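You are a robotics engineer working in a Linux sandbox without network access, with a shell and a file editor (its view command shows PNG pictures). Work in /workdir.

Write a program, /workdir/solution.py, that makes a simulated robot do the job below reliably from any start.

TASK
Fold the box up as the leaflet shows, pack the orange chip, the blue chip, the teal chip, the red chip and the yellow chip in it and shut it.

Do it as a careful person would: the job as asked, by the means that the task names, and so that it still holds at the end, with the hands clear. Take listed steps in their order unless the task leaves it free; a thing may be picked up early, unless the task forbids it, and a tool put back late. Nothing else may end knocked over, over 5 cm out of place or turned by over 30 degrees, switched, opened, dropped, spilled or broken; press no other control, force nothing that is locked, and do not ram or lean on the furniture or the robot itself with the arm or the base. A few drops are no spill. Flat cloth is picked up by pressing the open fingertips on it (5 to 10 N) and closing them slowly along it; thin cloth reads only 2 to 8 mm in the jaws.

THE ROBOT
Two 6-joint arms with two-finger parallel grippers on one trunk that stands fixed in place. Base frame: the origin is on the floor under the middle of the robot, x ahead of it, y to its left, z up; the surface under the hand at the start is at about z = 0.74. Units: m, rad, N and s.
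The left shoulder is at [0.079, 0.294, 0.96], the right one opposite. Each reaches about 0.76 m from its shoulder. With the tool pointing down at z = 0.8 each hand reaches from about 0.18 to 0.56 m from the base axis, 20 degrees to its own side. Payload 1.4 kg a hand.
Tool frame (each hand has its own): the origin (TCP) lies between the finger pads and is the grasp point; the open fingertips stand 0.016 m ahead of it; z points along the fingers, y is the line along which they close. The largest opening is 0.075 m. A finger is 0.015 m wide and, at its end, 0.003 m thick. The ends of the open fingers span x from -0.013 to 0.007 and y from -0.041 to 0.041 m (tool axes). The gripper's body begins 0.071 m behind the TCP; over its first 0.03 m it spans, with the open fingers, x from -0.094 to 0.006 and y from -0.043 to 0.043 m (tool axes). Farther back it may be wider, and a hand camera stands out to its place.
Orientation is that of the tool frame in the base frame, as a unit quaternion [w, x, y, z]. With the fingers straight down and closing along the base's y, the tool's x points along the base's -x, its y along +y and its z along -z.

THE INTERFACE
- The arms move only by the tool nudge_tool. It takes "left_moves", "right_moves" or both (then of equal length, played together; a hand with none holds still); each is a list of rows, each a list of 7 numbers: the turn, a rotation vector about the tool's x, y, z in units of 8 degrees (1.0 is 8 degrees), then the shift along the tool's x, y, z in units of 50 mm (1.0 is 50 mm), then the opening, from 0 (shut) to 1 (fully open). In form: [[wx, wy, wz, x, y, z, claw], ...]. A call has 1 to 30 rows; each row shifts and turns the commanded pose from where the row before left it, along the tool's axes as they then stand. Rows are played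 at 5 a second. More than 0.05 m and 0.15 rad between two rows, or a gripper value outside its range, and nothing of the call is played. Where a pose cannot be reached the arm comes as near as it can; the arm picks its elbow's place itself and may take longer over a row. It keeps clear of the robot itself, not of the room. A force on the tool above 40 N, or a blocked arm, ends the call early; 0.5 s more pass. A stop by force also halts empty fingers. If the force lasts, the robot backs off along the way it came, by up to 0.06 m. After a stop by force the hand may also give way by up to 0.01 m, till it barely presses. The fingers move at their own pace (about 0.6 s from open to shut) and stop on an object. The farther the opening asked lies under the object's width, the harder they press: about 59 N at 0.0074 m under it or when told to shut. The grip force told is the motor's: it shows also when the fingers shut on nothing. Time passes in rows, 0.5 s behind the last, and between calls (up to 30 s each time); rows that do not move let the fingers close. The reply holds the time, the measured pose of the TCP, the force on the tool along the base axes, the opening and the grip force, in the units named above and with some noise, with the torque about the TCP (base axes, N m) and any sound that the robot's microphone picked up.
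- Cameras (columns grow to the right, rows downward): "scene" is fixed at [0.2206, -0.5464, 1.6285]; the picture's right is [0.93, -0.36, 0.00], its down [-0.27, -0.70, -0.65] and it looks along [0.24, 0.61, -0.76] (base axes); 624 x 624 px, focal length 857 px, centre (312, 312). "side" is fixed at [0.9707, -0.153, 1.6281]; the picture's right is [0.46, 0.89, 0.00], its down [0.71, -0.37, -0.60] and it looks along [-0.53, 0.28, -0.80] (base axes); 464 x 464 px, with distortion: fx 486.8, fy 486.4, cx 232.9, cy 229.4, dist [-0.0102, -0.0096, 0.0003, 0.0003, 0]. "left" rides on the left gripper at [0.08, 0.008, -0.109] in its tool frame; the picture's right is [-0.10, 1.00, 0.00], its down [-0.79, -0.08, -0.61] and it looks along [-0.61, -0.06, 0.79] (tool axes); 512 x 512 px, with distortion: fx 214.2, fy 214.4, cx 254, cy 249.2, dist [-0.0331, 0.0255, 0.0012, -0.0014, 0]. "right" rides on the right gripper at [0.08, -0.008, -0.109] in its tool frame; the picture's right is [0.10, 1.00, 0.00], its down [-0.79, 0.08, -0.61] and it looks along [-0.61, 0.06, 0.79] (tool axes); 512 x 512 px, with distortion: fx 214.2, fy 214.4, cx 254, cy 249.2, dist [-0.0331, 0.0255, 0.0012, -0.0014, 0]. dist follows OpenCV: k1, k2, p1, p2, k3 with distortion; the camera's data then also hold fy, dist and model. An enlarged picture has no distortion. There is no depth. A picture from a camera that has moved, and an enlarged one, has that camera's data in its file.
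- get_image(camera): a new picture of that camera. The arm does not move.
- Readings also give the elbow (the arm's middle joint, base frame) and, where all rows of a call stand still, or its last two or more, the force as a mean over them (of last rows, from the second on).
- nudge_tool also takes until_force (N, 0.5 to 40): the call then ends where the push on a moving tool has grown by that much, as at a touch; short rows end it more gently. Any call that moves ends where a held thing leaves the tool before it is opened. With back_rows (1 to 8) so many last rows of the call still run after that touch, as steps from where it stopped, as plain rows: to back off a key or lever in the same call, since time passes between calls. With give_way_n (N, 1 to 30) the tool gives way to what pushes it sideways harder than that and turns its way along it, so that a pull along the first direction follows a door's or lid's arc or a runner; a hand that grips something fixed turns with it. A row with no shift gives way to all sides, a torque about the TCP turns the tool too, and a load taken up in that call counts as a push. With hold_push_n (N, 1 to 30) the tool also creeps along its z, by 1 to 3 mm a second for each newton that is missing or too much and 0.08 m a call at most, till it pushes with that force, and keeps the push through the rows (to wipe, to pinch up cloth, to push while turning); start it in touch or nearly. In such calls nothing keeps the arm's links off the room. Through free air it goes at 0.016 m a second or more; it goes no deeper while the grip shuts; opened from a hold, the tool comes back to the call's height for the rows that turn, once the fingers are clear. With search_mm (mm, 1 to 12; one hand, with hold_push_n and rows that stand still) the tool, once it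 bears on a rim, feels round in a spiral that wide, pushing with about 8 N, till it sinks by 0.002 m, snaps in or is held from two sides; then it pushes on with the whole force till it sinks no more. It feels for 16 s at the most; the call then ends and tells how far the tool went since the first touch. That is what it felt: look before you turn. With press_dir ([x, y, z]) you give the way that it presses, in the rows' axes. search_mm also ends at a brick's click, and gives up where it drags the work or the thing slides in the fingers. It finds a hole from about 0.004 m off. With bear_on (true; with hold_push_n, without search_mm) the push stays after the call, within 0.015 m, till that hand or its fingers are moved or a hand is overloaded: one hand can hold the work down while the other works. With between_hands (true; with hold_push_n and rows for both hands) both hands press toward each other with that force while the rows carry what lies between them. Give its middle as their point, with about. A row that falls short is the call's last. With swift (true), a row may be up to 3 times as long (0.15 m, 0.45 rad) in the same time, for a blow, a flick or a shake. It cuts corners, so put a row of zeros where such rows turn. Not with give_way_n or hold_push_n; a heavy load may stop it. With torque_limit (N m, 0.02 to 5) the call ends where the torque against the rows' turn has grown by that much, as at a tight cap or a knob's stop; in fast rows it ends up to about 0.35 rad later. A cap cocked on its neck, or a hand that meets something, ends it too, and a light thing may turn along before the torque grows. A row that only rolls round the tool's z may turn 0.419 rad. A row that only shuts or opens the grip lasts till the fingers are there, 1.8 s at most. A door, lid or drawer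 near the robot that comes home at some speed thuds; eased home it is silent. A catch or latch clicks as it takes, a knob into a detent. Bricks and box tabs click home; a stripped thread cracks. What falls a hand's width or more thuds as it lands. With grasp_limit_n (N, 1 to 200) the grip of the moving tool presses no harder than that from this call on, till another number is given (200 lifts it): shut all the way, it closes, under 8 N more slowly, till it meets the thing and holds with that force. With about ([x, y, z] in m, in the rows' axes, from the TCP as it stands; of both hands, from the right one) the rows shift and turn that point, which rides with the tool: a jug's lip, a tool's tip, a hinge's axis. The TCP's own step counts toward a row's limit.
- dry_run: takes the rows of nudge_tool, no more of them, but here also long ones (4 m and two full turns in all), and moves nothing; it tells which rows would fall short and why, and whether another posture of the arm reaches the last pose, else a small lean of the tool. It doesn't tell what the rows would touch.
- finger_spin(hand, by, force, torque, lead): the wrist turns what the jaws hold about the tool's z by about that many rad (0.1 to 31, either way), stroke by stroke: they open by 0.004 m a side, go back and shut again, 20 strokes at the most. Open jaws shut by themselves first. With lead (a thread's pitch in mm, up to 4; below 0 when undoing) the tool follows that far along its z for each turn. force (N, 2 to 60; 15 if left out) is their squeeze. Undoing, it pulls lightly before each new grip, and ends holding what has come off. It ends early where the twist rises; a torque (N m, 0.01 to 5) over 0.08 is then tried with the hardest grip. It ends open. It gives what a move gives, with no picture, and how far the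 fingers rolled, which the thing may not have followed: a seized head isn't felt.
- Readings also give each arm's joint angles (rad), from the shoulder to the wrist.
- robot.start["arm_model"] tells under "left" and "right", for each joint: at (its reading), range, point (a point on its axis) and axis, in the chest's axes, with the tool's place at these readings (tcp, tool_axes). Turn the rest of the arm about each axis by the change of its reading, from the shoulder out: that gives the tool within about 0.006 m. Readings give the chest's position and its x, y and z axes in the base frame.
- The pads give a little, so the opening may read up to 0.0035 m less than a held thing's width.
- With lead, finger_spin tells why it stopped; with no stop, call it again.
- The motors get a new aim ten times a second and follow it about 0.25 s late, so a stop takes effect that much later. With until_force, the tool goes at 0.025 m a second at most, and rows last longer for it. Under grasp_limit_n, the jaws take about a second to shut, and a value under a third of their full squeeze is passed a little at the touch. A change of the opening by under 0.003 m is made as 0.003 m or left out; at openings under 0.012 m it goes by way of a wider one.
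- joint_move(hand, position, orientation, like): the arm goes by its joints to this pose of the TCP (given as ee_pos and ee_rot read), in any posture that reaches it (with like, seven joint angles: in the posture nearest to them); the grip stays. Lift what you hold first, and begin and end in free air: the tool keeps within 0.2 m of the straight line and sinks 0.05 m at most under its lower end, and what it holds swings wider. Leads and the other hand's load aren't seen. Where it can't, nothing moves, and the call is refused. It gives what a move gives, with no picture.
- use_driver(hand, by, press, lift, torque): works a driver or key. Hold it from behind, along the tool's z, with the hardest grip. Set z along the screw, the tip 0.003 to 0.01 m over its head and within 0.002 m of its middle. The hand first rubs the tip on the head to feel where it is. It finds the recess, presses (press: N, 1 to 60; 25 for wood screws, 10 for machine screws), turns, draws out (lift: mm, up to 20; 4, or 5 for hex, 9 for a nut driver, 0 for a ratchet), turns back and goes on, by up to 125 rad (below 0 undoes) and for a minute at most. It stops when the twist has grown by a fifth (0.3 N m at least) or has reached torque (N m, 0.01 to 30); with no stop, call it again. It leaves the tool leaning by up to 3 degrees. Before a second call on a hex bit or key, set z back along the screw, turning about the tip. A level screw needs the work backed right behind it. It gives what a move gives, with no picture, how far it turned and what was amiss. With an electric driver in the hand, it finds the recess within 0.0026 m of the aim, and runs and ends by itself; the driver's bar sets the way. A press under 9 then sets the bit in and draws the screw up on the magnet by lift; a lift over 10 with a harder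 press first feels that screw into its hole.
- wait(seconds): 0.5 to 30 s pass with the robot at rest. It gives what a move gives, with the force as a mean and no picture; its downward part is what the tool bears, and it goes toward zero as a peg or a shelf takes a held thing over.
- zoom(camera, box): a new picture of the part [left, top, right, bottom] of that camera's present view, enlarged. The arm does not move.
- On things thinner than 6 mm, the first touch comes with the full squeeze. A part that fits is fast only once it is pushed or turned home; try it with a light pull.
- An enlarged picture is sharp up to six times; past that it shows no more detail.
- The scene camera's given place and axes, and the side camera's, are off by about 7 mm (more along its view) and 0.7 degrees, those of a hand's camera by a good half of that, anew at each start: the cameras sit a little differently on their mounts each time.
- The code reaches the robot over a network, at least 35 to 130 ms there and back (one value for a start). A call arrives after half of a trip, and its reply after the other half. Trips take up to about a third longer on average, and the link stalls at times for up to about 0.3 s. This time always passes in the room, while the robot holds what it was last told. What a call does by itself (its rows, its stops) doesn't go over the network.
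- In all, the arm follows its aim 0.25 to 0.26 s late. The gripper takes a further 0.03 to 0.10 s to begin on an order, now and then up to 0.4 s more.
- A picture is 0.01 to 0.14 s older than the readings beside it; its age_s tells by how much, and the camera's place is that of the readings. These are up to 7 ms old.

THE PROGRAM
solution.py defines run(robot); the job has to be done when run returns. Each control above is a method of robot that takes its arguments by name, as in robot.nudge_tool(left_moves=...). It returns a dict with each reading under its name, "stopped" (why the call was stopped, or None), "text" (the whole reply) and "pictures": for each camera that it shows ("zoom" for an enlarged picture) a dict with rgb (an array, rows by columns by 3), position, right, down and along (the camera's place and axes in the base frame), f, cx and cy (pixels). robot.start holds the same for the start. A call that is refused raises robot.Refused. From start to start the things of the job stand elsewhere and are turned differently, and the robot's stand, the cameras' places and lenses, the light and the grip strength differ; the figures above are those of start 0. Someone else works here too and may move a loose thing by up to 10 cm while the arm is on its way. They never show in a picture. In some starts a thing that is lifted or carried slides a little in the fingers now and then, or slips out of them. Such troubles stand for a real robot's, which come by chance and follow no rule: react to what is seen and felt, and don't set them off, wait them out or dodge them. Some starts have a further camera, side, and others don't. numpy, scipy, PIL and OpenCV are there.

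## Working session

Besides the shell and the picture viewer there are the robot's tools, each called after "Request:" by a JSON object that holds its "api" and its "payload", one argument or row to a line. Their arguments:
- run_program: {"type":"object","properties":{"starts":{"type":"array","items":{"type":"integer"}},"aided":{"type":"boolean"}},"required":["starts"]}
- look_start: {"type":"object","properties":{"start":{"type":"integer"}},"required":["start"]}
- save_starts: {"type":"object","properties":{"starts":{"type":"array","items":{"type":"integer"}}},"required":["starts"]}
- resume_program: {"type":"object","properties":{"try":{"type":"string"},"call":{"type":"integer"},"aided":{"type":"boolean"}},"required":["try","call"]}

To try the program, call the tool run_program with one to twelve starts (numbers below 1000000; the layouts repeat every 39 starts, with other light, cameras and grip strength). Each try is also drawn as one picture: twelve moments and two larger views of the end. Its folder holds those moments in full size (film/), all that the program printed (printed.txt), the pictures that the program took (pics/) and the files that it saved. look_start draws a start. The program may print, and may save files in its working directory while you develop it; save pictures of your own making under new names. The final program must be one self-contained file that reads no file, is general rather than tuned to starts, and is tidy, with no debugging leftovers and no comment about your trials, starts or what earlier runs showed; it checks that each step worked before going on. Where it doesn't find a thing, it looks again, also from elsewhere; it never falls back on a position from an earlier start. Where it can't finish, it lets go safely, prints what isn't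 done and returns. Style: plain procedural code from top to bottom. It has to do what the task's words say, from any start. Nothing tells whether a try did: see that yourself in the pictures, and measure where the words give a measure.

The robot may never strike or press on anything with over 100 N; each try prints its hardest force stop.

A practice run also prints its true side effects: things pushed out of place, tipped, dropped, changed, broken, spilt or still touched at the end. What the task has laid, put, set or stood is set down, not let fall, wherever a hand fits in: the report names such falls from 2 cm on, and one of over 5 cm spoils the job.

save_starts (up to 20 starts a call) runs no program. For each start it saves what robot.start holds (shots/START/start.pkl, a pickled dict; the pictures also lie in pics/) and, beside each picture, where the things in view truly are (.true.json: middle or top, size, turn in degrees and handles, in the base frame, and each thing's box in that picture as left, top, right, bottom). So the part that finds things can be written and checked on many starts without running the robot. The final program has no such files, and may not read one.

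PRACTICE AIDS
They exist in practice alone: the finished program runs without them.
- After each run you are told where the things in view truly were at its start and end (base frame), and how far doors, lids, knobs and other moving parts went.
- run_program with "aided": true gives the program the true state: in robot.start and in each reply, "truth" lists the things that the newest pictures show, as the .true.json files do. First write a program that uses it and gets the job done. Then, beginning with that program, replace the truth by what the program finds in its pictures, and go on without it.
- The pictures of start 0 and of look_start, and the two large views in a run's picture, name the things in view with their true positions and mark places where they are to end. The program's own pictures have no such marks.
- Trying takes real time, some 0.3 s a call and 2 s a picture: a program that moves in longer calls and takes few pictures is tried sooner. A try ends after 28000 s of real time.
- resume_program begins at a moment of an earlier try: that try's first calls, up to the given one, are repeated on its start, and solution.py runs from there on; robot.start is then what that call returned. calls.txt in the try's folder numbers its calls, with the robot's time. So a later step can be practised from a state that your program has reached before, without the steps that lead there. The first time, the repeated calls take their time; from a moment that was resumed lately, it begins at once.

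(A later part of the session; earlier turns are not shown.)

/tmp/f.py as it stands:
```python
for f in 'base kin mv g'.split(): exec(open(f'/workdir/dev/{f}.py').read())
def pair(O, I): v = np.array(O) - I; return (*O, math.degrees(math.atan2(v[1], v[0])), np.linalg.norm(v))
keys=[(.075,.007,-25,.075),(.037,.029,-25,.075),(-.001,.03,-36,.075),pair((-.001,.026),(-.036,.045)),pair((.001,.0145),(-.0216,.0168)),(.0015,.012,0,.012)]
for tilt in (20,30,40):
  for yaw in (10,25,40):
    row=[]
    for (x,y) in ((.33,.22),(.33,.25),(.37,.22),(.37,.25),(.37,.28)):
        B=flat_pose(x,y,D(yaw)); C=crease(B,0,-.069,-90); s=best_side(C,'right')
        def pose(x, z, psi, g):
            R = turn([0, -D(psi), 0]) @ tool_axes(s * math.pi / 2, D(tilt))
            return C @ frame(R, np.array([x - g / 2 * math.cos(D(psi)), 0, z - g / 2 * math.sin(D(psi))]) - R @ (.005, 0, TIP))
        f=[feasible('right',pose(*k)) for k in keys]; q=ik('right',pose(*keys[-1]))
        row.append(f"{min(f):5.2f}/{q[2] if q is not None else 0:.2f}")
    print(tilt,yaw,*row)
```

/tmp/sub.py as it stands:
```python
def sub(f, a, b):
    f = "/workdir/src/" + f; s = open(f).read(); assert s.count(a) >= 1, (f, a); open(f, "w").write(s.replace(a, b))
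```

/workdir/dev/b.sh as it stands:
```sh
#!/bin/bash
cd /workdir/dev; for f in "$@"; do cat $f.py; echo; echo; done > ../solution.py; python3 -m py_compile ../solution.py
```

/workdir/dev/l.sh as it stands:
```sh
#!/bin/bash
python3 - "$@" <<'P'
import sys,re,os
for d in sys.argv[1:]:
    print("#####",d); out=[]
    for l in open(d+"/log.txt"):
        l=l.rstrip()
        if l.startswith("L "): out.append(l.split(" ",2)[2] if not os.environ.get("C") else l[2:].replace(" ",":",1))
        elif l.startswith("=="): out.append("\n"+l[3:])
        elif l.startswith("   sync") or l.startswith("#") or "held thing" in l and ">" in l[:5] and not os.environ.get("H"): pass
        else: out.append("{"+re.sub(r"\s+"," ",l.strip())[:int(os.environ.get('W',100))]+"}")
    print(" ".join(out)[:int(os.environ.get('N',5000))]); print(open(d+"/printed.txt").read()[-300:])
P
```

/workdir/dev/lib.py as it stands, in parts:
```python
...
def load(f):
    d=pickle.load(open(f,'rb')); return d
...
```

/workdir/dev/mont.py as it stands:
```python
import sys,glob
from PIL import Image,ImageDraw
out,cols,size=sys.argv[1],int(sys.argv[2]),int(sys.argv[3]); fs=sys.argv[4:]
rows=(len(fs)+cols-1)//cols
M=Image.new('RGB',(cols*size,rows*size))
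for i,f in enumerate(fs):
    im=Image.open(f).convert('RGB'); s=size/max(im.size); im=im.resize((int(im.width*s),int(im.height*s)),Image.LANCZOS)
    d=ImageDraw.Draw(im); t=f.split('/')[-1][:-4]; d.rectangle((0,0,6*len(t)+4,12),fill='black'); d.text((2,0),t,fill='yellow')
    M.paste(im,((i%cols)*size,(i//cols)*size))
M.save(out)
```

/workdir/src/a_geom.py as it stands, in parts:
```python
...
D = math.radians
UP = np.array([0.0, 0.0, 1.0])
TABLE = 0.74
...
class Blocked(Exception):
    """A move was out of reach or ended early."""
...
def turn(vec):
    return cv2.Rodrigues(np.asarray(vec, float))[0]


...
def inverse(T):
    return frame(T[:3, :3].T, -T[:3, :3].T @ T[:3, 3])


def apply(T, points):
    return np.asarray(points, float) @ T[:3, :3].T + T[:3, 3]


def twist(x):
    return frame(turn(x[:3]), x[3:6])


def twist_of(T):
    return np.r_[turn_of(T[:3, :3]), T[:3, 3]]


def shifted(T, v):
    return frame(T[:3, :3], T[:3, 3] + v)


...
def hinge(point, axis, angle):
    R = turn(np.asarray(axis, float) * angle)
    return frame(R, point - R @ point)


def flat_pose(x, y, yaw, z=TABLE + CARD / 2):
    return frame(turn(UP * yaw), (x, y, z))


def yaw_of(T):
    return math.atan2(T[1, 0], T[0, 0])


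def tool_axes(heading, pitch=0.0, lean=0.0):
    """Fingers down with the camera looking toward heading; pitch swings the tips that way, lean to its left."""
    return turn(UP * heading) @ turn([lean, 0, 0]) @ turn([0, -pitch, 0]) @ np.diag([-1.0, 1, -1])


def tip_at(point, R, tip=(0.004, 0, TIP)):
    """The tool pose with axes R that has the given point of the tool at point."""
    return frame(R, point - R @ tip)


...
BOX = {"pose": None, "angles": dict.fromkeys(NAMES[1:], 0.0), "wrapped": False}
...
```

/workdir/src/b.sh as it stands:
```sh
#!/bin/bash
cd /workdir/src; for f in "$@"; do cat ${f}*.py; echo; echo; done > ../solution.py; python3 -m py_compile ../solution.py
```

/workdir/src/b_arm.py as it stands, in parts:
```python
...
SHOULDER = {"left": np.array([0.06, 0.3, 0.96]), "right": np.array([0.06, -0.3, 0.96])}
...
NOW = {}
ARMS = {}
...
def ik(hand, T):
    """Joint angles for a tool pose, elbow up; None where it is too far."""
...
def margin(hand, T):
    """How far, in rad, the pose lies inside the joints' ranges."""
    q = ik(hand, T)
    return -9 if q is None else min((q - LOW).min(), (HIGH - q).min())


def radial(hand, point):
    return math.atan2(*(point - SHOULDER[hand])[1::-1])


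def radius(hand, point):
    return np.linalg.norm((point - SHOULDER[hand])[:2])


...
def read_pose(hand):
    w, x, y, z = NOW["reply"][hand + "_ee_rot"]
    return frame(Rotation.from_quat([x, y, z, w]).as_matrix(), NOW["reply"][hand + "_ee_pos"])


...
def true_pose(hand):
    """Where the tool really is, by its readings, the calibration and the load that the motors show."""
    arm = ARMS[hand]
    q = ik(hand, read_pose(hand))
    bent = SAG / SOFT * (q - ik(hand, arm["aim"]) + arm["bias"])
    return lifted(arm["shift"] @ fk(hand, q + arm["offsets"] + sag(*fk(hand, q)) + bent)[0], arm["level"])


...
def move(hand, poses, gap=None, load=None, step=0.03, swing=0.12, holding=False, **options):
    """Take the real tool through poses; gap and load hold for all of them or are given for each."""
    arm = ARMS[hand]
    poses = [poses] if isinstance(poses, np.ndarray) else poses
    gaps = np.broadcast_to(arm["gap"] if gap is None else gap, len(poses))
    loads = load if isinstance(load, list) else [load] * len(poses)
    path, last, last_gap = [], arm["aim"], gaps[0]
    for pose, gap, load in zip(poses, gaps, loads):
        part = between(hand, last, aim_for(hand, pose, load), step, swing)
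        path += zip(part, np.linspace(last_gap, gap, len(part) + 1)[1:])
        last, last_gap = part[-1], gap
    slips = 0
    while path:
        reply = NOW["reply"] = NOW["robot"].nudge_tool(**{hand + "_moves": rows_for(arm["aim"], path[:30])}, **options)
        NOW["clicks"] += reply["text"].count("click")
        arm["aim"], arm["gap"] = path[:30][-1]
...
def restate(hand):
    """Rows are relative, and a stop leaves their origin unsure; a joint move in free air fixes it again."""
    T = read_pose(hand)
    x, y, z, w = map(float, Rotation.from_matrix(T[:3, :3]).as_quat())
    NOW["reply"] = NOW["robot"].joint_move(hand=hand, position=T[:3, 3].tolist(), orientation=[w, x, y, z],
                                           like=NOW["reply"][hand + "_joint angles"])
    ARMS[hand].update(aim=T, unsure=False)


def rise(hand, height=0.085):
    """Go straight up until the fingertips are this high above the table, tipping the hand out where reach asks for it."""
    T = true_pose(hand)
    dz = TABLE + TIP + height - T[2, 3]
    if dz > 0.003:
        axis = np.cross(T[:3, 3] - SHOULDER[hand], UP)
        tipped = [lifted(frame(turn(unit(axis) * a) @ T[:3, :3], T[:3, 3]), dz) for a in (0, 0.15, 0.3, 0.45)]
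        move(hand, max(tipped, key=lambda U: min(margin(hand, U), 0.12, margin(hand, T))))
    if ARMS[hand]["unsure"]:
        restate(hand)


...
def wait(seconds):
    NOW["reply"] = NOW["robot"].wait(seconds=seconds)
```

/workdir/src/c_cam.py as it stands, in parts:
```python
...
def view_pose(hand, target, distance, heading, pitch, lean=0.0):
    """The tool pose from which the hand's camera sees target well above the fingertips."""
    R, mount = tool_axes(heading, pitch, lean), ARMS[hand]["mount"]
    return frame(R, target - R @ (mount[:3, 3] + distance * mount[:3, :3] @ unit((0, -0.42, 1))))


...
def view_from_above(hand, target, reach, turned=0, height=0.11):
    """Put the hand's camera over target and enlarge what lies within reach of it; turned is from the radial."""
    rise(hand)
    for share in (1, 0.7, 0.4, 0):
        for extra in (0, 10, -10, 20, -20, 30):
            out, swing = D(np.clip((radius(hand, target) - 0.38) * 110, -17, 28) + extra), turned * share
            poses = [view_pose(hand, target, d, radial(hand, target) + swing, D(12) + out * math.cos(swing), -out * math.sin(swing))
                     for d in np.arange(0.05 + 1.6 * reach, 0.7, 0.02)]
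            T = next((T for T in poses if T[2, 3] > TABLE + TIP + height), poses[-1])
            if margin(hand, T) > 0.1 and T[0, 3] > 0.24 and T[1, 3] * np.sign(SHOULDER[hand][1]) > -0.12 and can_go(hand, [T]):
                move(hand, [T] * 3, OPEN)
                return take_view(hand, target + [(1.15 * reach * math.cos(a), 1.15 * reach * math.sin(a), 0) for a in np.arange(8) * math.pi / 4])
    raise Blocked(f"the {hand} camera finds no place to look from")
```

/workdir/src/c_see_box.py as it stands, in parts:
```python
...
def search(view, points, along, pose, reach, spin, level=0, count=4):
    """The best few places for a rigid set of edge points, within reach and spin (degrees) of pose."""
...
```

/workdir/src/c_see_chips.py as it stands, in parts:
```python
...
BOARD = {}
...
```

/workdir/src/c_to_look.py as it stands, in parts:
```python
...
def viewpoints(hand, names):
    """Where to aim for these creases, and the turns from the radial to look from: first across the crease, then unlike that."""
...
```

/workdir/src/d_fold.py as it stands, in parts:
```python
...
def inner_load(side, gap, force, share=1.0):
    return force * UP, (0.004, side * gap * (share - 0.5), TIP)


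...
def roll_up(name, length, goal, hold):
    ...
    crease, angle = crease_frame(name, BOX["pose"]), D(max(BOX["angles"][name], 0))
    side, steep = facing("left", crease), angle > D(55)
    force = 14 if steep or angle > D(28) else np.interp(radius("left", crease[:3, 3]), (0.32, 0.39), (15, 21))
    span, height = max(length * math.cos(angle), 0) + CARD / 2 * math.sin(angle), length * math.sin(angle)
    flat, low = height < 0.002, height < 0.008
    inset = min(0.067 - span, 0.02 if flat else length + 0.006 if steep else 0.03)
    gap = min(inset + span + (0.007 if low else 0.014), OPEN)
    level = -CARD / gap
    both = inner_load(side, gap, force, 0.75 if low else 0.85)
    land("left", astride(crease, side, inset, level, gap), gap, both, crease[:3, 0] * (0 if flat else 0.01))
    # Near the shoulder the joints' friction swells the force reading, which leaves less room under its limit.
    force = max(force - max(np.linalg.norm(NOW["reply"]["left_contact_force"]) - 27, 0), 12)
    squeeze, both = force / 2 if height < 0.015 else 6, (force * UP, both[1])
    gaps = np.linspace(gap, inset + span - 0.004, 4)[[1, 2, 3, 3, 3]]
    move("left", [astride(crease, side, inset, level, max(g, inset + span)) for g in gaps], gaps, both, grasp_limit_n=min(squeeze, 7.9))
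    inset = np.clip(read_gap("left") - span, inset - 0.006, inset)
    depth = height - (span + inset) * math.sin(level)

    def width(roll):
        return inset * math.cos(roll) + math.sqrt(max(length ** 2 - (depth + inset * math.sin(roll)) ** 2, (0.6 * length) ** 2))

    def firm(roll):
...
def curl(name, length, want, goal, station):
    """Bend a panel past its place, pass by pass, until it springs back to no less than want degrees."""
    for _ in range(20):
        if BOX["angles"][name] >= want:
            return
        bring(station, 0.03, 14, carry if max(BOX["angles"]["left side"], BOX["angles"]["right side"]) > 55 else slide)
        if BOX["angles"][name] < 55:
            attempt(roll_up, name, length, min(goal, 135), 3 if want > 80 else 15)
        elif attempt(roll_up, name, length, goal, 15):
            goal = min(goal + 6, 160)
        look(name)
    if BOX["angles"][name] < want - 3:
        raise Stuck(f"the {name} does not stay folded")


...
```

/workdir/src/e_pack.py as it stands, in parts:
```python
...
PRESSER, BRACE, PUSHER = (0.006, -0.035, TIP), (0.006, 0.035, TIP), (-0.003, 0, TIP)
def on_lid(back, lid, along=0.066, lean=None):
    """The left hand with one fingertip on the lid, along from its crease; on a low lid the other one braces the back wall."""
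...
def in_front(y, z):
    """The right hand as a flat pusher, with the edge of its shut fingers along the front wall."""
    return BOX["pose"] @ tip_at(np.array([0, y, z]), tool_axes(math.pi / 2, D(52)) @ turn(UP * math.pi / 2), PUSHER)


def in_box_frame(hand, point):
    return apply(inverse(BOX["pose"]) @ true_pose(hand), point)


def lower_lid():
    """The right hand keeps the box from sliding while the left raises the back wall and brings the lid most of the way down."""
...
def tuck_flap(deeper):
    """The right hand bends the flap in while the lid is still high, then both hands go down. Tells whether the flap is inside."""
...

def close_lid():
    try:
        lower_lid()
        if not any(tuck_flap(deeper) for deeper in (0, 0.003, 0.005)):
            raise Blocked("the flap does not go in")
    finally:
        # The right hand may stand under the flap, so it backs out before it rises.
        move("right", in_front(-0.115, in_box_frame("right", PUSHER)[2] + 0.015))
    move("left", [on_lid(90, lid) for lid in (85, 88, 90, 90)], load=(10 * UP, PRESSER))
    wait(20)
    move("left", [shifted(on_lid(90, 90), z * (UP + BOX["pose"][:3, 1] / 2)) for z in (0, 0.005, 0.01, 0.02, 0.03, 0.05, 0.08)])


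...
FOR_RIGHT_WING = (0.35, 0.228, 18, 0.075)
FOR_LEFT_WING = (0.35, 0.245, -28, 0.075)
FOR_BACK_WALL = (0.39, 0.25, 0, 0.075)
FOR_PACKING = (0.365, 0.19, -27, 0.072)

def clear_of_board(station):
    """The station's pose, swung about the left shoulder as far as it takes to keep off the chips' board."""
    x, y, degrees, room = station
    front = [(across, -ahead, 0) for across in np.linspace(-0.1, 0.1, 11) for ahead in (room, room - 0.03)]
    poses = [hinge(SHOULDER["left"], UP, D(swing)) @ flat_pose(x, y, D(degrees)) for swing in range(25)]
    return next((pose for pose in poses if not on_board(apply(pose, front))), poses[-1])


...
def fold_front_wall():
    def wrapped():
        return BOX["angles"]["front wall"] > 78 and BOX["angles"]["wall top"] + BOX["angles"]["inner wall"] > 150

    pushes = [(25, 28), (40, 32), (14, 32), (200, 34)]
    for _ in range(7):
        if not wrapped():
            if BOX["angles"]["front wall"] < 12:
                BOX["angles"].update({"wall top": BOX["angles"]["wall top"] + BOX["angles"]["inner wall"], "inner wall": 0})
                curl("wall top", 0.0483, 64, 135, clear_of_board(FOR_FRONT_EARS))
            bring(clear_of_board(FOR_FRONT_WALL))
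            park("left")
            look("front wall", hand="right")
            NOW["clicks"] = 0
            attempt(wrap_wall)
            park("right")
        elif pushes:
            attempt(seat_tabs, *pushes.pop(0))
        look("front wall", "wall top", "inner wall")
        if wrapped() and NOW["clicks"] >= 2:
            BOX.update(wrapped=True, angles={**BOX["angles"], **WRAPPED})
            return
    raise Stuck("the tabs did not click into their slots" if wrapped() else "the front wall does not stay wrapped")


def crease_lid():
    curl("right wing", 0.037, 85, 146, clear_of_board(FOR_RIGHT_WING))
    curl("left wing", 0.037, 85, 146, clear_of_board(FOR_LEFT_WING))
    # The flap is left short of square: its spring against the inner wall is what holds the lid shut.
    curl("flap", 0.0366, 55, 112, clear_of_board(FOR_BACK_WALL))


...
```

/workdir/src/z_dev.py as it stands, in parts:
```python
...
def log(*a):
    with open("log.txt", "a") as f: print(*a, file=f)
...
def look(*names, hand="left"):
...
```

View /tmp/m.png

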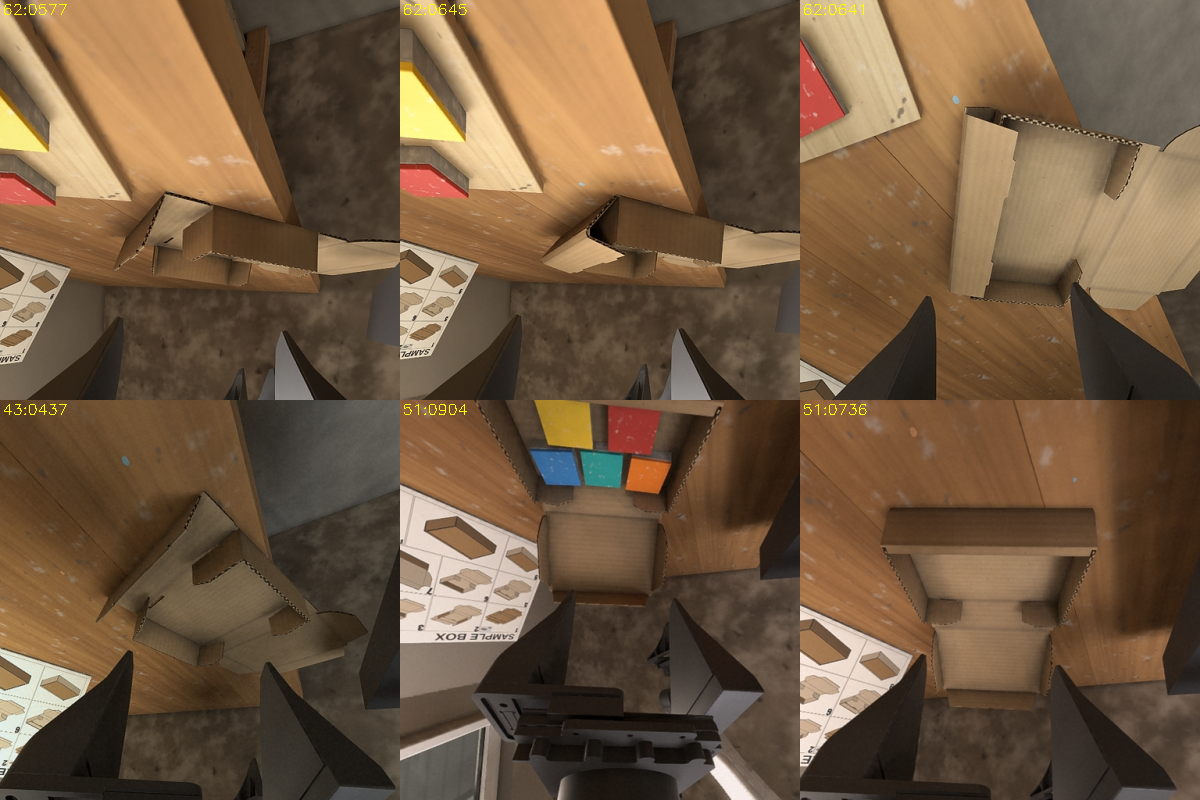

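```bash
cd /workdir/runs/109_start51; sed -n '1466p;1465p;1419p' solution.py; grep -a "^#" log.txt | tail -5 | cut -c1-330; sed -n '866,905p' calls.txt | awk '{printf "%s:%s:%s ",$1,$2,substr($4,1,2)}'; grep -a -A3 "== shut" log.txt | cut -c1-300; ls film; python3 ../../dev/mont.py /tmp/m.png 2 620 $(ls film/*.png | tail -4)
```

```text
    settle("right", in_front(-0.085, 0.022))
        lower_lid()
        if not any(tuck_flap(deeper) for deeper in (0, 0.003, 0.005)):
# 845 [0.367 0.188] -26 fw=89 wt=84 iw=96 bw=35 flap=51 rs=89 rfe=90 rbe=79 rw=97 ls=89 lfe=90 lbe=79 lw=82 | true ls=89 lfe=90 lbe=84 fw=89 wt=83 iw=96 bw=35 lw=82 flap=64 rw=85 rbe=84 rs=89 rfe=90
# 866 [0.365 0.188] -26 fw=89 wt=84 iw=96 bw=35 flap=49 rs=89 rfe=90 rbe=81 rw=90 ls=89 lfe=90 lbe=75 lw=85 | true ls=89 lfe=90 lbe=84 fw=89 wt=83 iw=96 bw=35 lw=82 flap=64 rw=85 rbe=84 rs=89 rfe=90
# 904 [0.362 0.157] -31 fw=89 wt=84 iw=96 bw=51 lid=20 flap=104 rs=89 rfe=90 rbe=75 rw=90 ls=89 lfe=90 lbe=75 lw=93 | true ls=89 lfe=90 lbe=87 fw=89 wt=83 iw=96 bw=84 lw=74 lid=23 flap=64 rw=85 rbe=86 rs=89 rfe=90
# 914 [0.362 0.158] -31 fw=89 wt=84 iw=96 bw=38 lid=54 flap=33 rs=89 rfe=90 rbe=75 rw=90 ls=89 lfe=90 lbe=61 lw=93 | true ls=89 lfe=90 lbe=87 fw=89 wt=83 iw=96 bw=84 lw=74 lid=23 flap=64 rw=85 rbe=86 rs=89 rfe=90
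# 924 [0.362 0.157] -30 fw=89 wt=84 iw=96 bw=39 lid=54 flap=33 rs=89 rfe=90 rbe=61 rw=90 ls=89 lfe=90 lbe=53 lw=93 | true ls=89 lfe=90 lbe=87 fw=89 wt=83 iw=96 bw=84 lw=74 lid=23 flap=64 rw=85 rbe=86 rs=89 rfe=90
866:1675.4:zo 867:1679.3:nu 868:1680.5:nu 869:1681.3:nu 870:1683.9:nu 871:1685.1:nu 872:1687.3:nu 873:1688.7:nu 874:1691.1:nu 875:1692.1:nu 876:1693.1:nu 877:1694.1:nu 878:1695.1:nu 879:1696.3:nu 880:1698.7:nu 881:1699.9:nu 882:1700.9:nu 883:1701.9:nu 884:1702.9:nu 885:1704.0:nu 886:1705.0:nu 887:1706.2:nu 888:1707.2:nu 889:1708.2:nu 890:1709.2:nu 891:1710.2:nu 892:1711.2:nu 893:1712.2:nu 894:1713.2:nu 895:1714.2:nu 896:1715.2:nu 897:1716.0:nu 898:1716.9:jo 899:1717.9:nu 900:1720.7:nu 901:1721.5:jo 902:1721.6:dr 903:1725.2:nu 904:1725.3:zo 905:1730.1:nu == shut @866 t=1675 lv 0 -3
   BLOCKED close_lid row 2 (left):  42 N  [1466, 1466]
   sync 898 left was off [-1.   0.5  0.1  3.6  5.9  4.9] 
   sync 901 right was off [ 0.4 -0.3  0.7 -0.2  0.6 -0.2] 
00_0s.png
01_60s.png
02_98s.png
03_164s.png
04_263s.png
05_427s.png
06_586s.png
07_811s.png
08_998s.png
09_1234s.png
10_1445s.png
11_1761s.png
```

View /tmp/m.png

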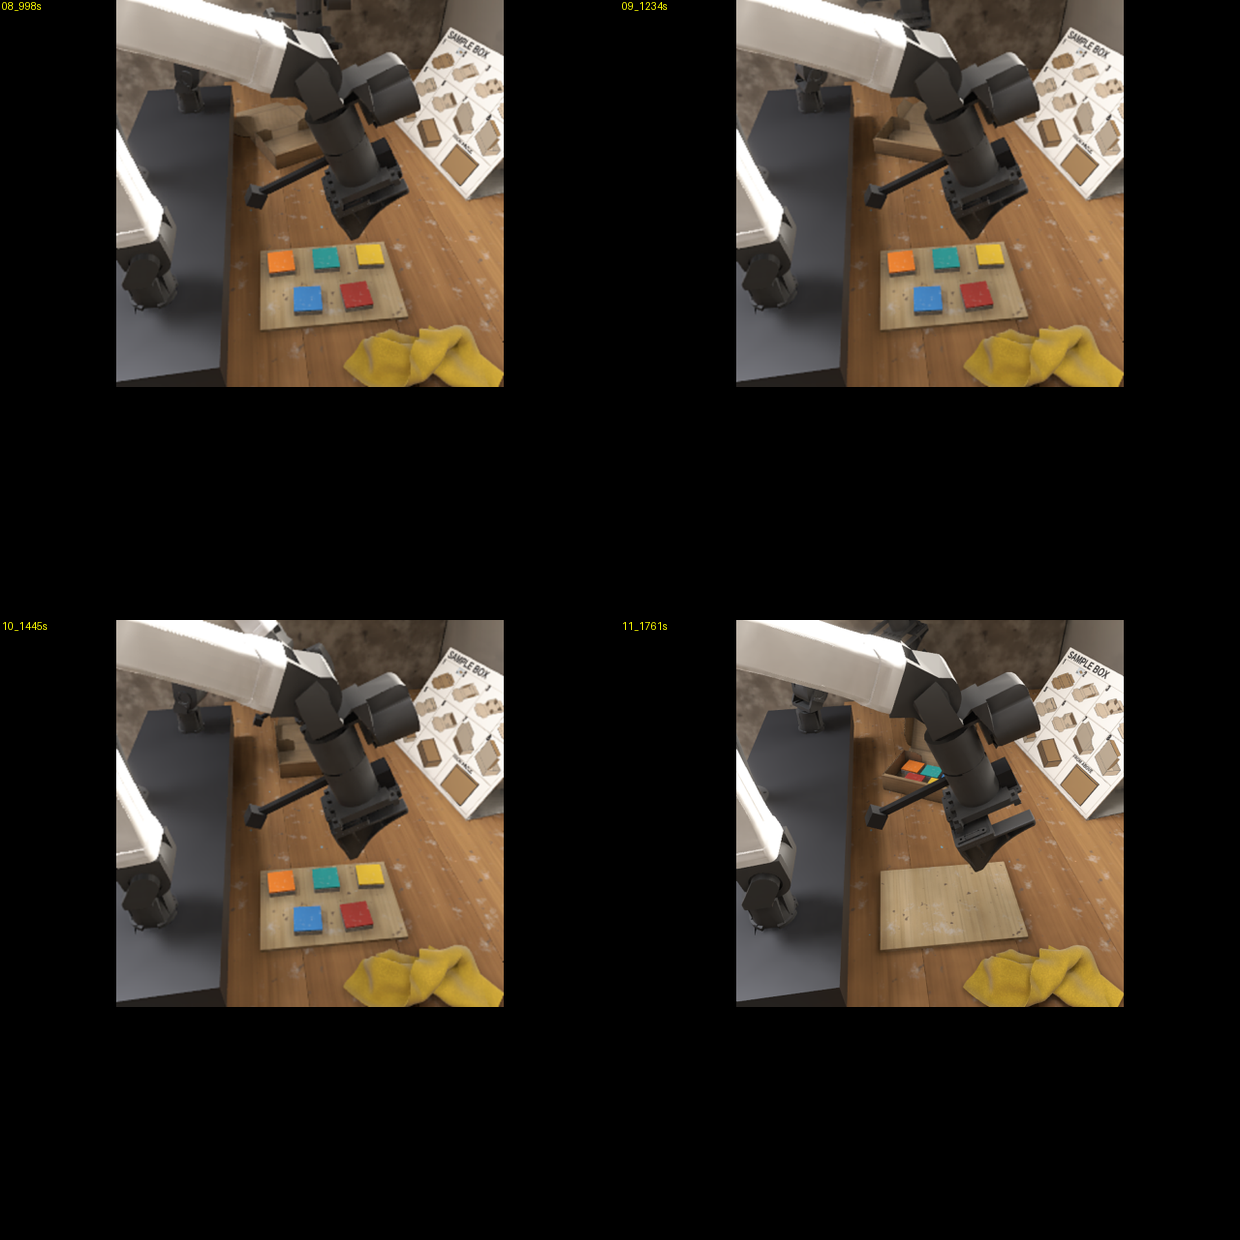

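```bash
cd /workdir/runs; python3 - <<'P'
import pickle,glob,sys,numpy as np,math,re
for d in sorted(glob.glob('109_start*'))+sorted(glob.glob('099_start*')):
    t=open(d+'/log.txt').read()
    if '== shut' not in t: continue
    a,b=t.split('== shut'); l=[x for x in a.split('\n') if x.startswith('# ')][-1].split('| true')[1]
    g=dict(re.findall(r'(\w+)=(-?\d+)',l)); e=[x for x in b.split('\n') if x.startswith('# ')]
    n0=int(re.search(r'@(\d+)',b)[1]); h=dict(re.findall(r'(\w+)=(-?\d+)',e[0].split('| true')[1]))
    print(d,*[f"{k}={g.get(k)}" for k in 'lw rw flap lbe rbe ls rs bw'.split()],'calls',int(e[0].split()[1])-n0,'tries',len(e),'->',*[f"{k}={h.get(k)}" for k in 'lw rw lid bw'.split()], re.findall(r'L \d+ (\S+\(.*\))',b)[0])
P
for s in 43 44 45 47 48 52 55 56 78; do N=9000 C=1 ../dev/l.sh 109_start$s | grep -a "^crease_lid" | sed 's/r:Fals/-/g; s/ err[-0-9,]*//g; s/[0-9]*://g' | cut -c1-330; done
```

```text
109_start43 lw=89 rw=88 flap=58 lbe=85 rbe=83 ls=89 rs=89 bw=31 calls 40 tries 1 -> lw=88 rw=88 lid=95 bw=87 close_lid(bw88? l95 f86 err-1,5,-0)
109_start44 lw=85 rw=88 flap=60 lbe=85 rbe=83 ls=89 rs=89 bw=32 calls 40 tries 1 -> lw=88 rw=88 lid=96 bw=87 close_lid(bw90? l94 f86)
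109_start45 lw=87 rw=86 flap=61 lbe=84 rbe=84 ls=89 rs=89 bw=34 calls 42 tries 1 -> lw=88 rw=86 lid=95 bw=87 close_lid(bw89? l94 f86 err-1,4,0)
109_start47 lw=86 rw=88 flap=66 lbe=84 rbe=84 ls=89 rs=89 bw=35 calls 42 tries 1 -> lw=88 rw=88 lid=94 bw=87 close_lid(bw88? l93 f83)
109_start48 lw=92 rw=83 flap=61 lbe=87 rbe=83 ls=89 rs=89 bw=34 calls 42 tries 1 -> lw=91 rw=83 lid=95 bw=87 close_lid(bw88? l94 f86)
109_start51 lw=82 rw=85 flap=64 lbe=84 rbe=84 ls=89 rs=89 bw=35 calls 38 tries 3 -> lw=74 rw=85 lid=23 bw=84 close_lid(bw51? l20 f104/64 mv11,-30)
109_start52 lw=86 rw=85 flap=65 lbe=84 rbe=84 ls=89 rs=89 bw=35 calls 40 tries 1 -> lw=88 rw=88 lid=94 bw=89 close_lid(bw90? l93 f86)
109_start55 lw=90 rw=88 flap=60 lbe=83 rbe=84 ls=89 rs=89 bw=34 calls 42 tries 1 -> lw=90 rw=88 lid=94 bw=87 close_lid(bw87? l94 f87)
109_start56 lw=89 rw=84 flap=62 lbe=83 rbe=83 ls=89 rs=89 bw=34 calls 40 tries 1 -> lw=88 rw=84 lid=95 bw=87 close_lid(bw92? l91/95 f69/84)
109_start78 lw=89 rw=90 flap=64 lbe=84 rbe=85 ls=89 rs=89 bw=35 calls 40 tries 1 -> lw=88 rw=90 lid=95 bw=87 close_lid(bw92? l91 f68/84)
099_start40 lw=88 rw=87 flap=62 lbe=85 rbe=84 ls=89 rs=89 bw=35 calls 22 tries 1 -> lw=88 rw=87 lid=95 bw=88 lower_lid(bw87? l94 f86 mv-0,11)
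099_start41 lw=87 rw=86 flap=64 lbe=84 rbe=84 ls=89 rs=89 bw=36 calls 22 tries 1 -> lw=88 rw=88 lid=94 bw=87 lower_lid(bw88? l94 f86)
099_start46 lw=89 rw=84 flap=63 lbe=83 rbe=83 ls=89 rs=89 bw=34 calls 22 tries 1 -> lw=89 rw=84 lid=95 bw=87 lower_lid(bw88? l98 f69/85 mv1,9 err-1,3,-0)
099_start49 lw=85 rw=85 flap=60 lbe=88 rbe=84 ls=89 rs=89 bw=34 calls 22 tries 1 -> lw=88 rw=85 lid=95 bw=88 lower_lid(bw92? l91/95 f67/84)
099_start50 lw=89 rw=87 flap=60 lbe=84 rbe=84 ls=89 rs=89 bw=36 calls 22 tries 3 -> lw=89 rw=87 lid=53 bw=59 lower_lid(bw49? l52 f24 mv3,6 err-3,3,-0)
099_start53 lw=86 rw=86 flap=64 lbe=84 rbe=84 ls=89 rs=89 bw=34 calls 29 tries 3 -> lw=86 rw=86 lid=53 bw=62 lower_lid(bw49? l53 f24 mv2,7)
099_start66 lw=84 rw=83 flap=61 lbe=84 rbe=84 ls=89 rs=89 bw=34 calls 23 tries 1 -> lw=88 rw=88 lid=95 bw=88 lower_lid(bw91? l93 f68/83 mv0,7)
crease_lid @509 t=984 lv -1 -2 -(rw2) -(rw14/8)* r+(rw16)** -(rw36)* r+(rw72) r+(rw83) {BLOCKED roll_up row 6 (left) 52 N [1141, 316]} r(rw84) r+(rw84) r+(rw85) carry(err1,3,-0) {BLOCKED roll_up row 2 (left) 40 N [1113, 316]} r(lw-0) -(lw18)* {BLOCKED roll_up row 2 (left) 40 N [1113, 316]} r(lw18)* {BLOCKED roll_up row 2 (left) 
crease_lid @548 t=1047 lv -2 -1 -(rw10)** -(rw26 mv-5,-5)* -(rw40)* r+(rw70) r+(rw82) r+(rw87) carry() -(lw14)* -(lw34) r+(lw74) r+(lw86)* carry() -(f12/6) -(f34/30)* r+(f63)** 
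crease_lid @583 t=1142 lv -3 0 -(rw10)* -(rw32)* r+(rw70) r+(rw82)* r+(rw88)* carry() -(lw10)* -(lw36) {BLOCKED roll_up row 3 (left) 40 N [1113, 316]} r(lw36) r+(lw80/75) r+(lw86) carry() -(f10/5) -(f34)* r+(f62) 
crease_lid @600 t=1152 lv -2 -7 -(rw8)* -(rw28)** r+(rw70) r+(rw83) r+(rw84 mv6,-0) r+(rw88) carry() -(lw2) -(lw20)* -(lw48/44)* r+(lw74) r+(lw86)* carry() -(f22)* -(f42)* r+(f64) 
crease_lid @488 t=977 lv -1 -2 -(rw6) -(rw26)** r+(rw74)* r+(rw86) carry() {BLOCKED roll_up row 3 (left) 40 N [1113, 316]} r(lw2) -(lw2)* -(lw0)* -(lw2) -(lw12)* -(lw37) r+(lw73)* {BLOCKED roll_up row 1 (left) 40 N [1128, 316]} r(lw72)* r+(lw80)* r+(lw84) r+(lw92)* carry() -(f27/20 mv0,8)* -(f44/40)* r+(f62) 
crease_lid @520 t=995 lv -2 -2 -(rw0) -(rw0) -(rw0) -(rw0) -(rw8) -(rw30)* r+(rw71) r+(rw82) r+(rw85) carry() -(lw14)* -(lw36)* r+(lw73)* r+(lw84)* r+(lw84) r+(lw86 mv-11,1)* carry() -(f2) -(f4) -(f4) -(f16) -(f39)* r+(f68) 
crease_lid @555 t=1085 lv -2 -3 -(rw12)** {BLOCKED roll_up row 3 (left) 40 N [1141, 316]} r(rw32 mv-12,-6)** r+(rw70) r+(rw78) r+(rw84) r+(rw88) carry() -(lw2) -(lw22)* {BLOCKED roll_up row 2 (left) 40 N [1113, 316]} r(lw22)* {BLOCKED roll_up row 3 (left) 40 N [1113, 316]} r(lw20) r+(lw74) {BLOCKED roll_up row 2 (left) 40 N [112
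crease_lid @505 t=988 lv -1 -3 -(rw0) -(rw6) -(rw30)* r+(rw74) r+(rw86) carry() -(lw0) -(lw14)* -(lw32) r+(lw74) r+(lw84) r+(lw88) carry() -(f18) -(f40)* r+(f60) 
crease_lid @515 t=1002 lv 1 -1 -(rw-0) -(rw0) -(rw14)* r+(rw34 mv-12,-8)* r+(rw78) r+(rw84)* r+(rw90)* carry(mv-7,-1) -(lw4) -(lw-2) -(lw14)* -(lw34) r+(lw73) r+(lw82) r+(lw90) carry() -(f6) -(f36)* r+(f68/64) 
```

```bash
cd /workdir/runs; python3 - <<'P'
import pickle,glob,sys,numpy as np,math
sys.path.insert(0,'/workdir'); import solution as S
for f in ('109_start51/state_0904.pkl','109_start51/state_0866.pkl'):
    s=pickle.load(open(f,'rb')); S.ARMS.update(s['ARMS']); S.BOX.update(s['BOX'])
    for y,z in((-.095,.078),(-.085,.022),(-.105,.1)):
        T=S.in_front(y,z); print(T[:3,3].round(3), np.degrees(S.ik('right',T)).round(), round(S.margin('right',T),2), 'cam',S.apply(T,(0.08,0,-0.109)).round(3),'body',S.apply(T,(-0.094,0,-0.09)).round(3))
s=pickle.load(open('109_start62/state_0572.pkl','rb')); S.ARMS.update(s['ARMS']); S.BOX.update(s['BOX']); D=S.D
target,turns=S.viewpoints('right',['front wall']); hand='right'
for extra in (0,10,-10,20):
    out=D(np.clip((S.radius(hand, target) - 0.38) * 110, -17, 28) + extra)
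    poses = [S.view_pose(hand, target, d, S.radial(hand, target), D(12) + out, 0) for d in np.arange(0.05 + 1.6 * .19, 0.7, 0.02)]
    T = next((T for T in poses if T[2, 3] > S.TABLE + S.TIP + .11), poses[-1]); print(extra,T[:3,3].round(3),round(S.margin(hand,T),2))
P
grep -a -h "out of reach" */log.txt | cut -c1-400 | awk 'length>150' | head -5
```

```text
[0.305 0.066 0.829] [-47.  26. 139. -36. 100. -82.] 0.6 cam [0.192 0.033 0.896] body [ 0.349 -0.043  0.885]
[0.31  0.075 0.773] [-47.  40. 136. -47.  99. -83.] 0.6 cam [0.197 0.042 0.84 ] body [ 0.354 -0.035  0.829]
[0.299 0.057 0.851] [-47.  19. 141. -31. 100. -82.] 0.58 cam [0.187 0.025 0.918] body [ 0.344 -0.052  0.907]
[0.316 0.092 0.829] [-47.  30. 130. -31. 104. -79.] 0.66 cam [0.207 0.05  0.896] body [ 0.37  -0.012  0.885]
[0.32  0.101 0.773] [-47.  43. 127. -41. 103. -79.] 0.66 cam [0.211 0.059 0.84 ] body [ 0.375 -0.003  0.829]
[0.312 0.083 0.851] [-46.  24. 132. -27. 104. -79.] 0.67 cam [0.203 0.041 0.918] body [ 0.366 -0.021  0.907]
0 [0.301 0.168 0.921] 1.09
10 [0.289 0.143 0.89 ] 1.1
-10 [0.317 0.197 0.946] 0.48
20 [0.253 0.071 0.871] 0.54
   > left hand out of reach, approached as far as the arm can: row 6 (row 6: the arm would meet the other arm; short by 0.008 m and 0.017 rad) left joints allow a turn about the tool's z of: [1.571, 0.0]
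   > left hand out of reach, approached as far as the arm can: row 1 (row 1: the arm would meet the other arm; short by 0.017 m and 0.035 rad) left joints allow a turn about the tool's z of: [1.571, 0.0]
   > left hand out of reach, approached as far as the arm can: row 1 (row 1: the arm would meet the other arm; short by 0.002 m and 0.052 rad) left joints allow a turn about the tool's z of: [0.175, 0.0]
   > left hand out of reach, approached as far as the arm can: row 1 (row 1: the arm would meet the other arm; short by 0.002 m and 0.07 rad) left joints allow a turn about the tool's z of: [0.175, 0.0]
   > left hand out of reach, approached as far as the arm can: row 1 (row 1: the arm would meet the other arm; short by 0.002 m and 0.087 rad) left joints allow a turn about the tool's z of: [0.175, 0.0]
```

```bash
cd /workdir/runs; python3 - <<'P'
import pickle,glob,sys,numpy as np,math
sys.path.insert(0,'/workdir'); import solution as S
D=S.D
s=pickle.load(open('109_start51/state_0866.pkl','rb')); S.ARMS.update(s['ARMS']); S.BOX.update(s['BOX'])
for swing in (0,10,22):
  S.BOX['pose']=S.hinge(S.SHOULDER['left'],S.UP,D(swing))@S.flat_pose(.365,.19,D(-27))
  print(swing,S.BOX['pose'][:2,3].round(3))
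  for roll in (90,-90):
    for y,z in((-.085,.022),(-.05,.06)):
        T=S.BOX["pose"] @ S.tip_at(np.array([0, y, z]), S.tool_axes(math.pi / 2, D(52)) @ S.turn(S.UP * D(roll)), S.PUSHER)
        q=S.ik('right',T)
        print('  ',roll,None if q is None else np.degrees(q).round(), round(S.margin('right',T),2), 'cam',S.apply(T,(0.08,0,-0.109)).round(3))
s=pickle.load(open('109_start62/state_0572.pkl','rb')); S.BOARD.update(s['BOARD'])
for n in 'SIDES FRONT_EARS FRONT_WALL RIGHT_WING LEFT_WING BACK_WALL PACKING'.split():
    P=S.clear_of_board(getattr(S,'FOR_'+n)); print(n,P[:2,3].round(3),round(math.degrees(S.yaw_of(P))),getattr(S,'FOR_'+n))
P
```

```text
0 [0.365 0.19 ]
   90 [-48.  43. 127. -41. 101. -81.] 0.63 cam [0.208 0.064 0.84 ]
   90 [-50.  39. 119. -29. 100. -82.] 0.61 cam [0.224 0.095 0.878]
   -90 [-62.  42. 130. -44.  91.  91.] 0.45 cam [ 0.356 -0.011  0.84 ]
   -90 [-62.  38. 122. -32.  91.  91.] 0.46 cam [0.372 0.02  0.878]
10 [0.379 0.245]
   90 [-47.  51. 107. -27. 110. -73.] 0.76 cam [0.246 0.093 0.84 ]
   90 [-49.  49.  98. -16. 109. -75.] 0.74 cam [0.257 0.127 0.878]
   -90 [-58.  47. 116. -34. 102. 100.] 0.3 cam [0.405 0.045 0.84 ]
   -90 [-59.  45. 107. -23. 101.  99.] 0.32 cam [0.415 0.078 0.878]
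22 [0.384 0.312]
   90 [-48.  64.  76.  -5. 118. -65.] 0.91 cam [0.285 0.137 0.84 ]
   90 [-50.  65.  63.   5. 117. -67.] 0.88 cam [0.288 0.172 0.878]
   -90 [-56.  56.  94. -18. 113. 109.] 0.14 cam [0.451 0.122 0.84 ]
   -90 [-58.  56.  83.  -8. 111. 108.] 0.16 cam [0.454 0.157 0.878]
SIDES [0.375 0.4  ] -45 (0.375, 0.4, -45, 0.17)
FRONT_EARS [0.392 0.374] 38 (0.4, 0.28, 22, 0.19)
FRONT_WALL [0.35  0.336] 42 (0.345, 0.235, 22, 0.135)
RIGHT_WING [0.355 0.254] 23 (0.35, 0.228, 18, 0.075)
LEFT_WING [0.354 0.276] -22 (0.35, 0.245, -28, 0.075)
BACK_WALL [0.391 0.256] 1 (0.39, 0.25, 0, 0.075)
PACKING [0.381 0.256] -15 (0.365, 0.19, -27, 0.072)
```

```bash
cd /workdir/src; cat /tmp/sub.py; cat > /tmp/e.py <<'E'
exec(open('/tmp/sub.py').read())
sub('b_arm.py', '''    path, last, last_gap = [], arm["aim"], gaps[0]
''', '''    arm["unsure"] |= load is not None
    path, last, last_gap = [], arm["aim"], gaps[0]
''')
sub('b_arm.py', '''    """Rows are relative, and a stop leaves their origin unsure; a joint move in free air fixes it again."""
    T = read_pose(hand)
    x, y, z, w = map(float, Rotation.from_matrix(T[:3, :3]).as_quat())
    NOW["reply"] = NOW["robot"].joint_move(hand=hand, position=T[:3, 3].tolist(), orientation=[w, x, y, z],
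                                           like=NOW["reply"][hand + "_joint angles"])
    ARMS[hand].update(aim=T, unsure=False)
''', '''    """Rows are relative, and a stop or a load leaves their origin unsure; a joint move in free air fixes it again."""
    T = read_pose(hand)
    x, y, z, w = map(float, Rotation.from_matrix(T[:3, :3]).as_quat())
    try:
        NOW["reply"] = NOW["robot"].joint_move(hand=hand, position=T[:3, 3].tolist(), orientation=[w, x, y, z],
                                               like=NOW["reply"][hand + "_joint angles"])
    except NOW["robot"].Refused:
        return
    ARMS[hand].update(aim=T, unsure=False)
''')
sub('b_arm.py', '''    if ARMS[hand]["unsure"]:
        restate(hand)
''', '''    lag = twist_of(inverse(ARMS[hand]["aim"]) @ read_pose(hand))
    if ARMS[hand]["unsure"] or np.linalg.norm(lag[:3]) > D(2.5) or np.linalg.norm(lag[3:]) > 0.009:
        restate(hand)
''')
sub('c_cam.py', '> -0.12 and can_go', '> -0.2 and can_go')
sub('d_fold.py', '''    both = inner_load(side, gap, force, 0.75 if low else 0.85)
''', '''    both = inner_load(side, gap, 12, 0.75 if low else 0.85)
''')
sub('d_fold.py', '''    force = max(force - max(np.linalg.norm(NOW["reply"]["left_contact_force"]) - 27, 0), 12)
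''', '''    force = np.clip(12 + 27 - np.linalg.norm(NOW["reply"]["left_contact_force"]), 12, force)
''')
sub('d_fold.py', '[[1, 2, 3, 3, 3]]', '[[0, 1, 2, 3, 3, 3]]')
sub('d_fold.py', 'for _ in range(20):\n        if BOX["angles"][name] >= want', 'for _ in range(30):\n        if BOX["angles"][name] >= want')
sub('d_fold.py', 'goal = min(goal + 6, 160)', 'goal = min(goal + 5, 165)')
sub('e_pack.py', '0.037, 85, 146, clear_of_board(FOR_RIGHT_WING)', '0.037, 86, 155, clear_of_board(FOR_RIGHT_WING)')
sub('e_pack.py', '0.037, 85, 146, clear_of_board(FOR_LEFT_WING)', '0.037, 86, 155, clear_of_board(FOR_LEFT_WING)')
sub('e_pack.py', '''            look("front wall", hand="right")
''', '''            by_left = BOX["pose"]
            look("front wall", hand="right")
            apart = twist_of(inverse(BOX["pose"]) @ by_left)
            if np.linalg.norm(apart[3:]) < 0.015:
                BOX["pose"] = BOX["pose"] @ twist(apart / 2)
''')
sub('e_pack.py', 'FOR_PACKING = (0.365, 0.19, -27, 0.072)', 'FOR_PACKING = (0.374, 0.19, -25, 0.072)')
sub('e_pack.py', '''def close_lid():
    try:
        lower_lid()
        if not any(tuck_flap(deeper) for deeper in (0, 0.003, 0.005)):
            raise Blocked("the flap does not go in")
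    finally:
        # The right hand may stand under the flap, so it backs out before it rises.
        move("right", in_front(-0.115, in_box_frame("right", PUSHER)[2] + 0.015))
    move("left", [on_lid(90, lid) for lid in (85, 88, 90, 90)], load=(10 * UP, PRESSER))
    wait(20)
    move("left", [shifted(on_lid(90, 90), z * (UP + BOX["pose"][:3, 1] / 2)) for z in (0, 0.005, 0.01, 0.02, 0.03, 0.05, 0.08)])
''', '''def leave_lid(T):
    move("left", [shifted(T, z * (UP + BOX["pose"][:3, 1] / 2)) for z in (0, 0.005, 0.01, 0.02, 0.03, 0.05, 0.08)])


def close_lid():
    try:
        lower_lid()
        if not any(tuck_flap(deeper) for deeper in (0, 0.003, 0.005)):
            raise Blocked("the flap does not go in")
    except Blocked:
        if true_pose("left")[2, 3] < TABLE + 0.13:
            leave_lid(true_pose("left"))
        raise
    finally:
        # The right hand may stand under the flap, so it backs out before it rises.
        move("right", in_front(-0.115, in_box_frame("right", PUSHER)[2] + 0.015))
    move("left", [on_lid(90, lid) for lid in (85, 88, 90, 90)], load=(10 * UP, PRESSER))
    wait(20)
    leave_lid(on_lid(90, 90))
''')
E
python3 /tmp/e.py; grep -n "was off" z_dev.py | cut -c1-80
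```

```text
def sub(f, a, b):
    f = "/workdir/src/" + f; s = open(f).read(); assert s.count(a) >= 1, (f, a); open(f, "w").write(s.replace(a, b))
20:            if k == "joint_move": log("   sync", DEV["calls"], kw["hand"], "w
```

```bash
cd /workdir/src; ./b.sh a_ b_ c_ d_ e_ z_; cp ../solution.py ../old/solution_112.py
```

```text
(no output)
```

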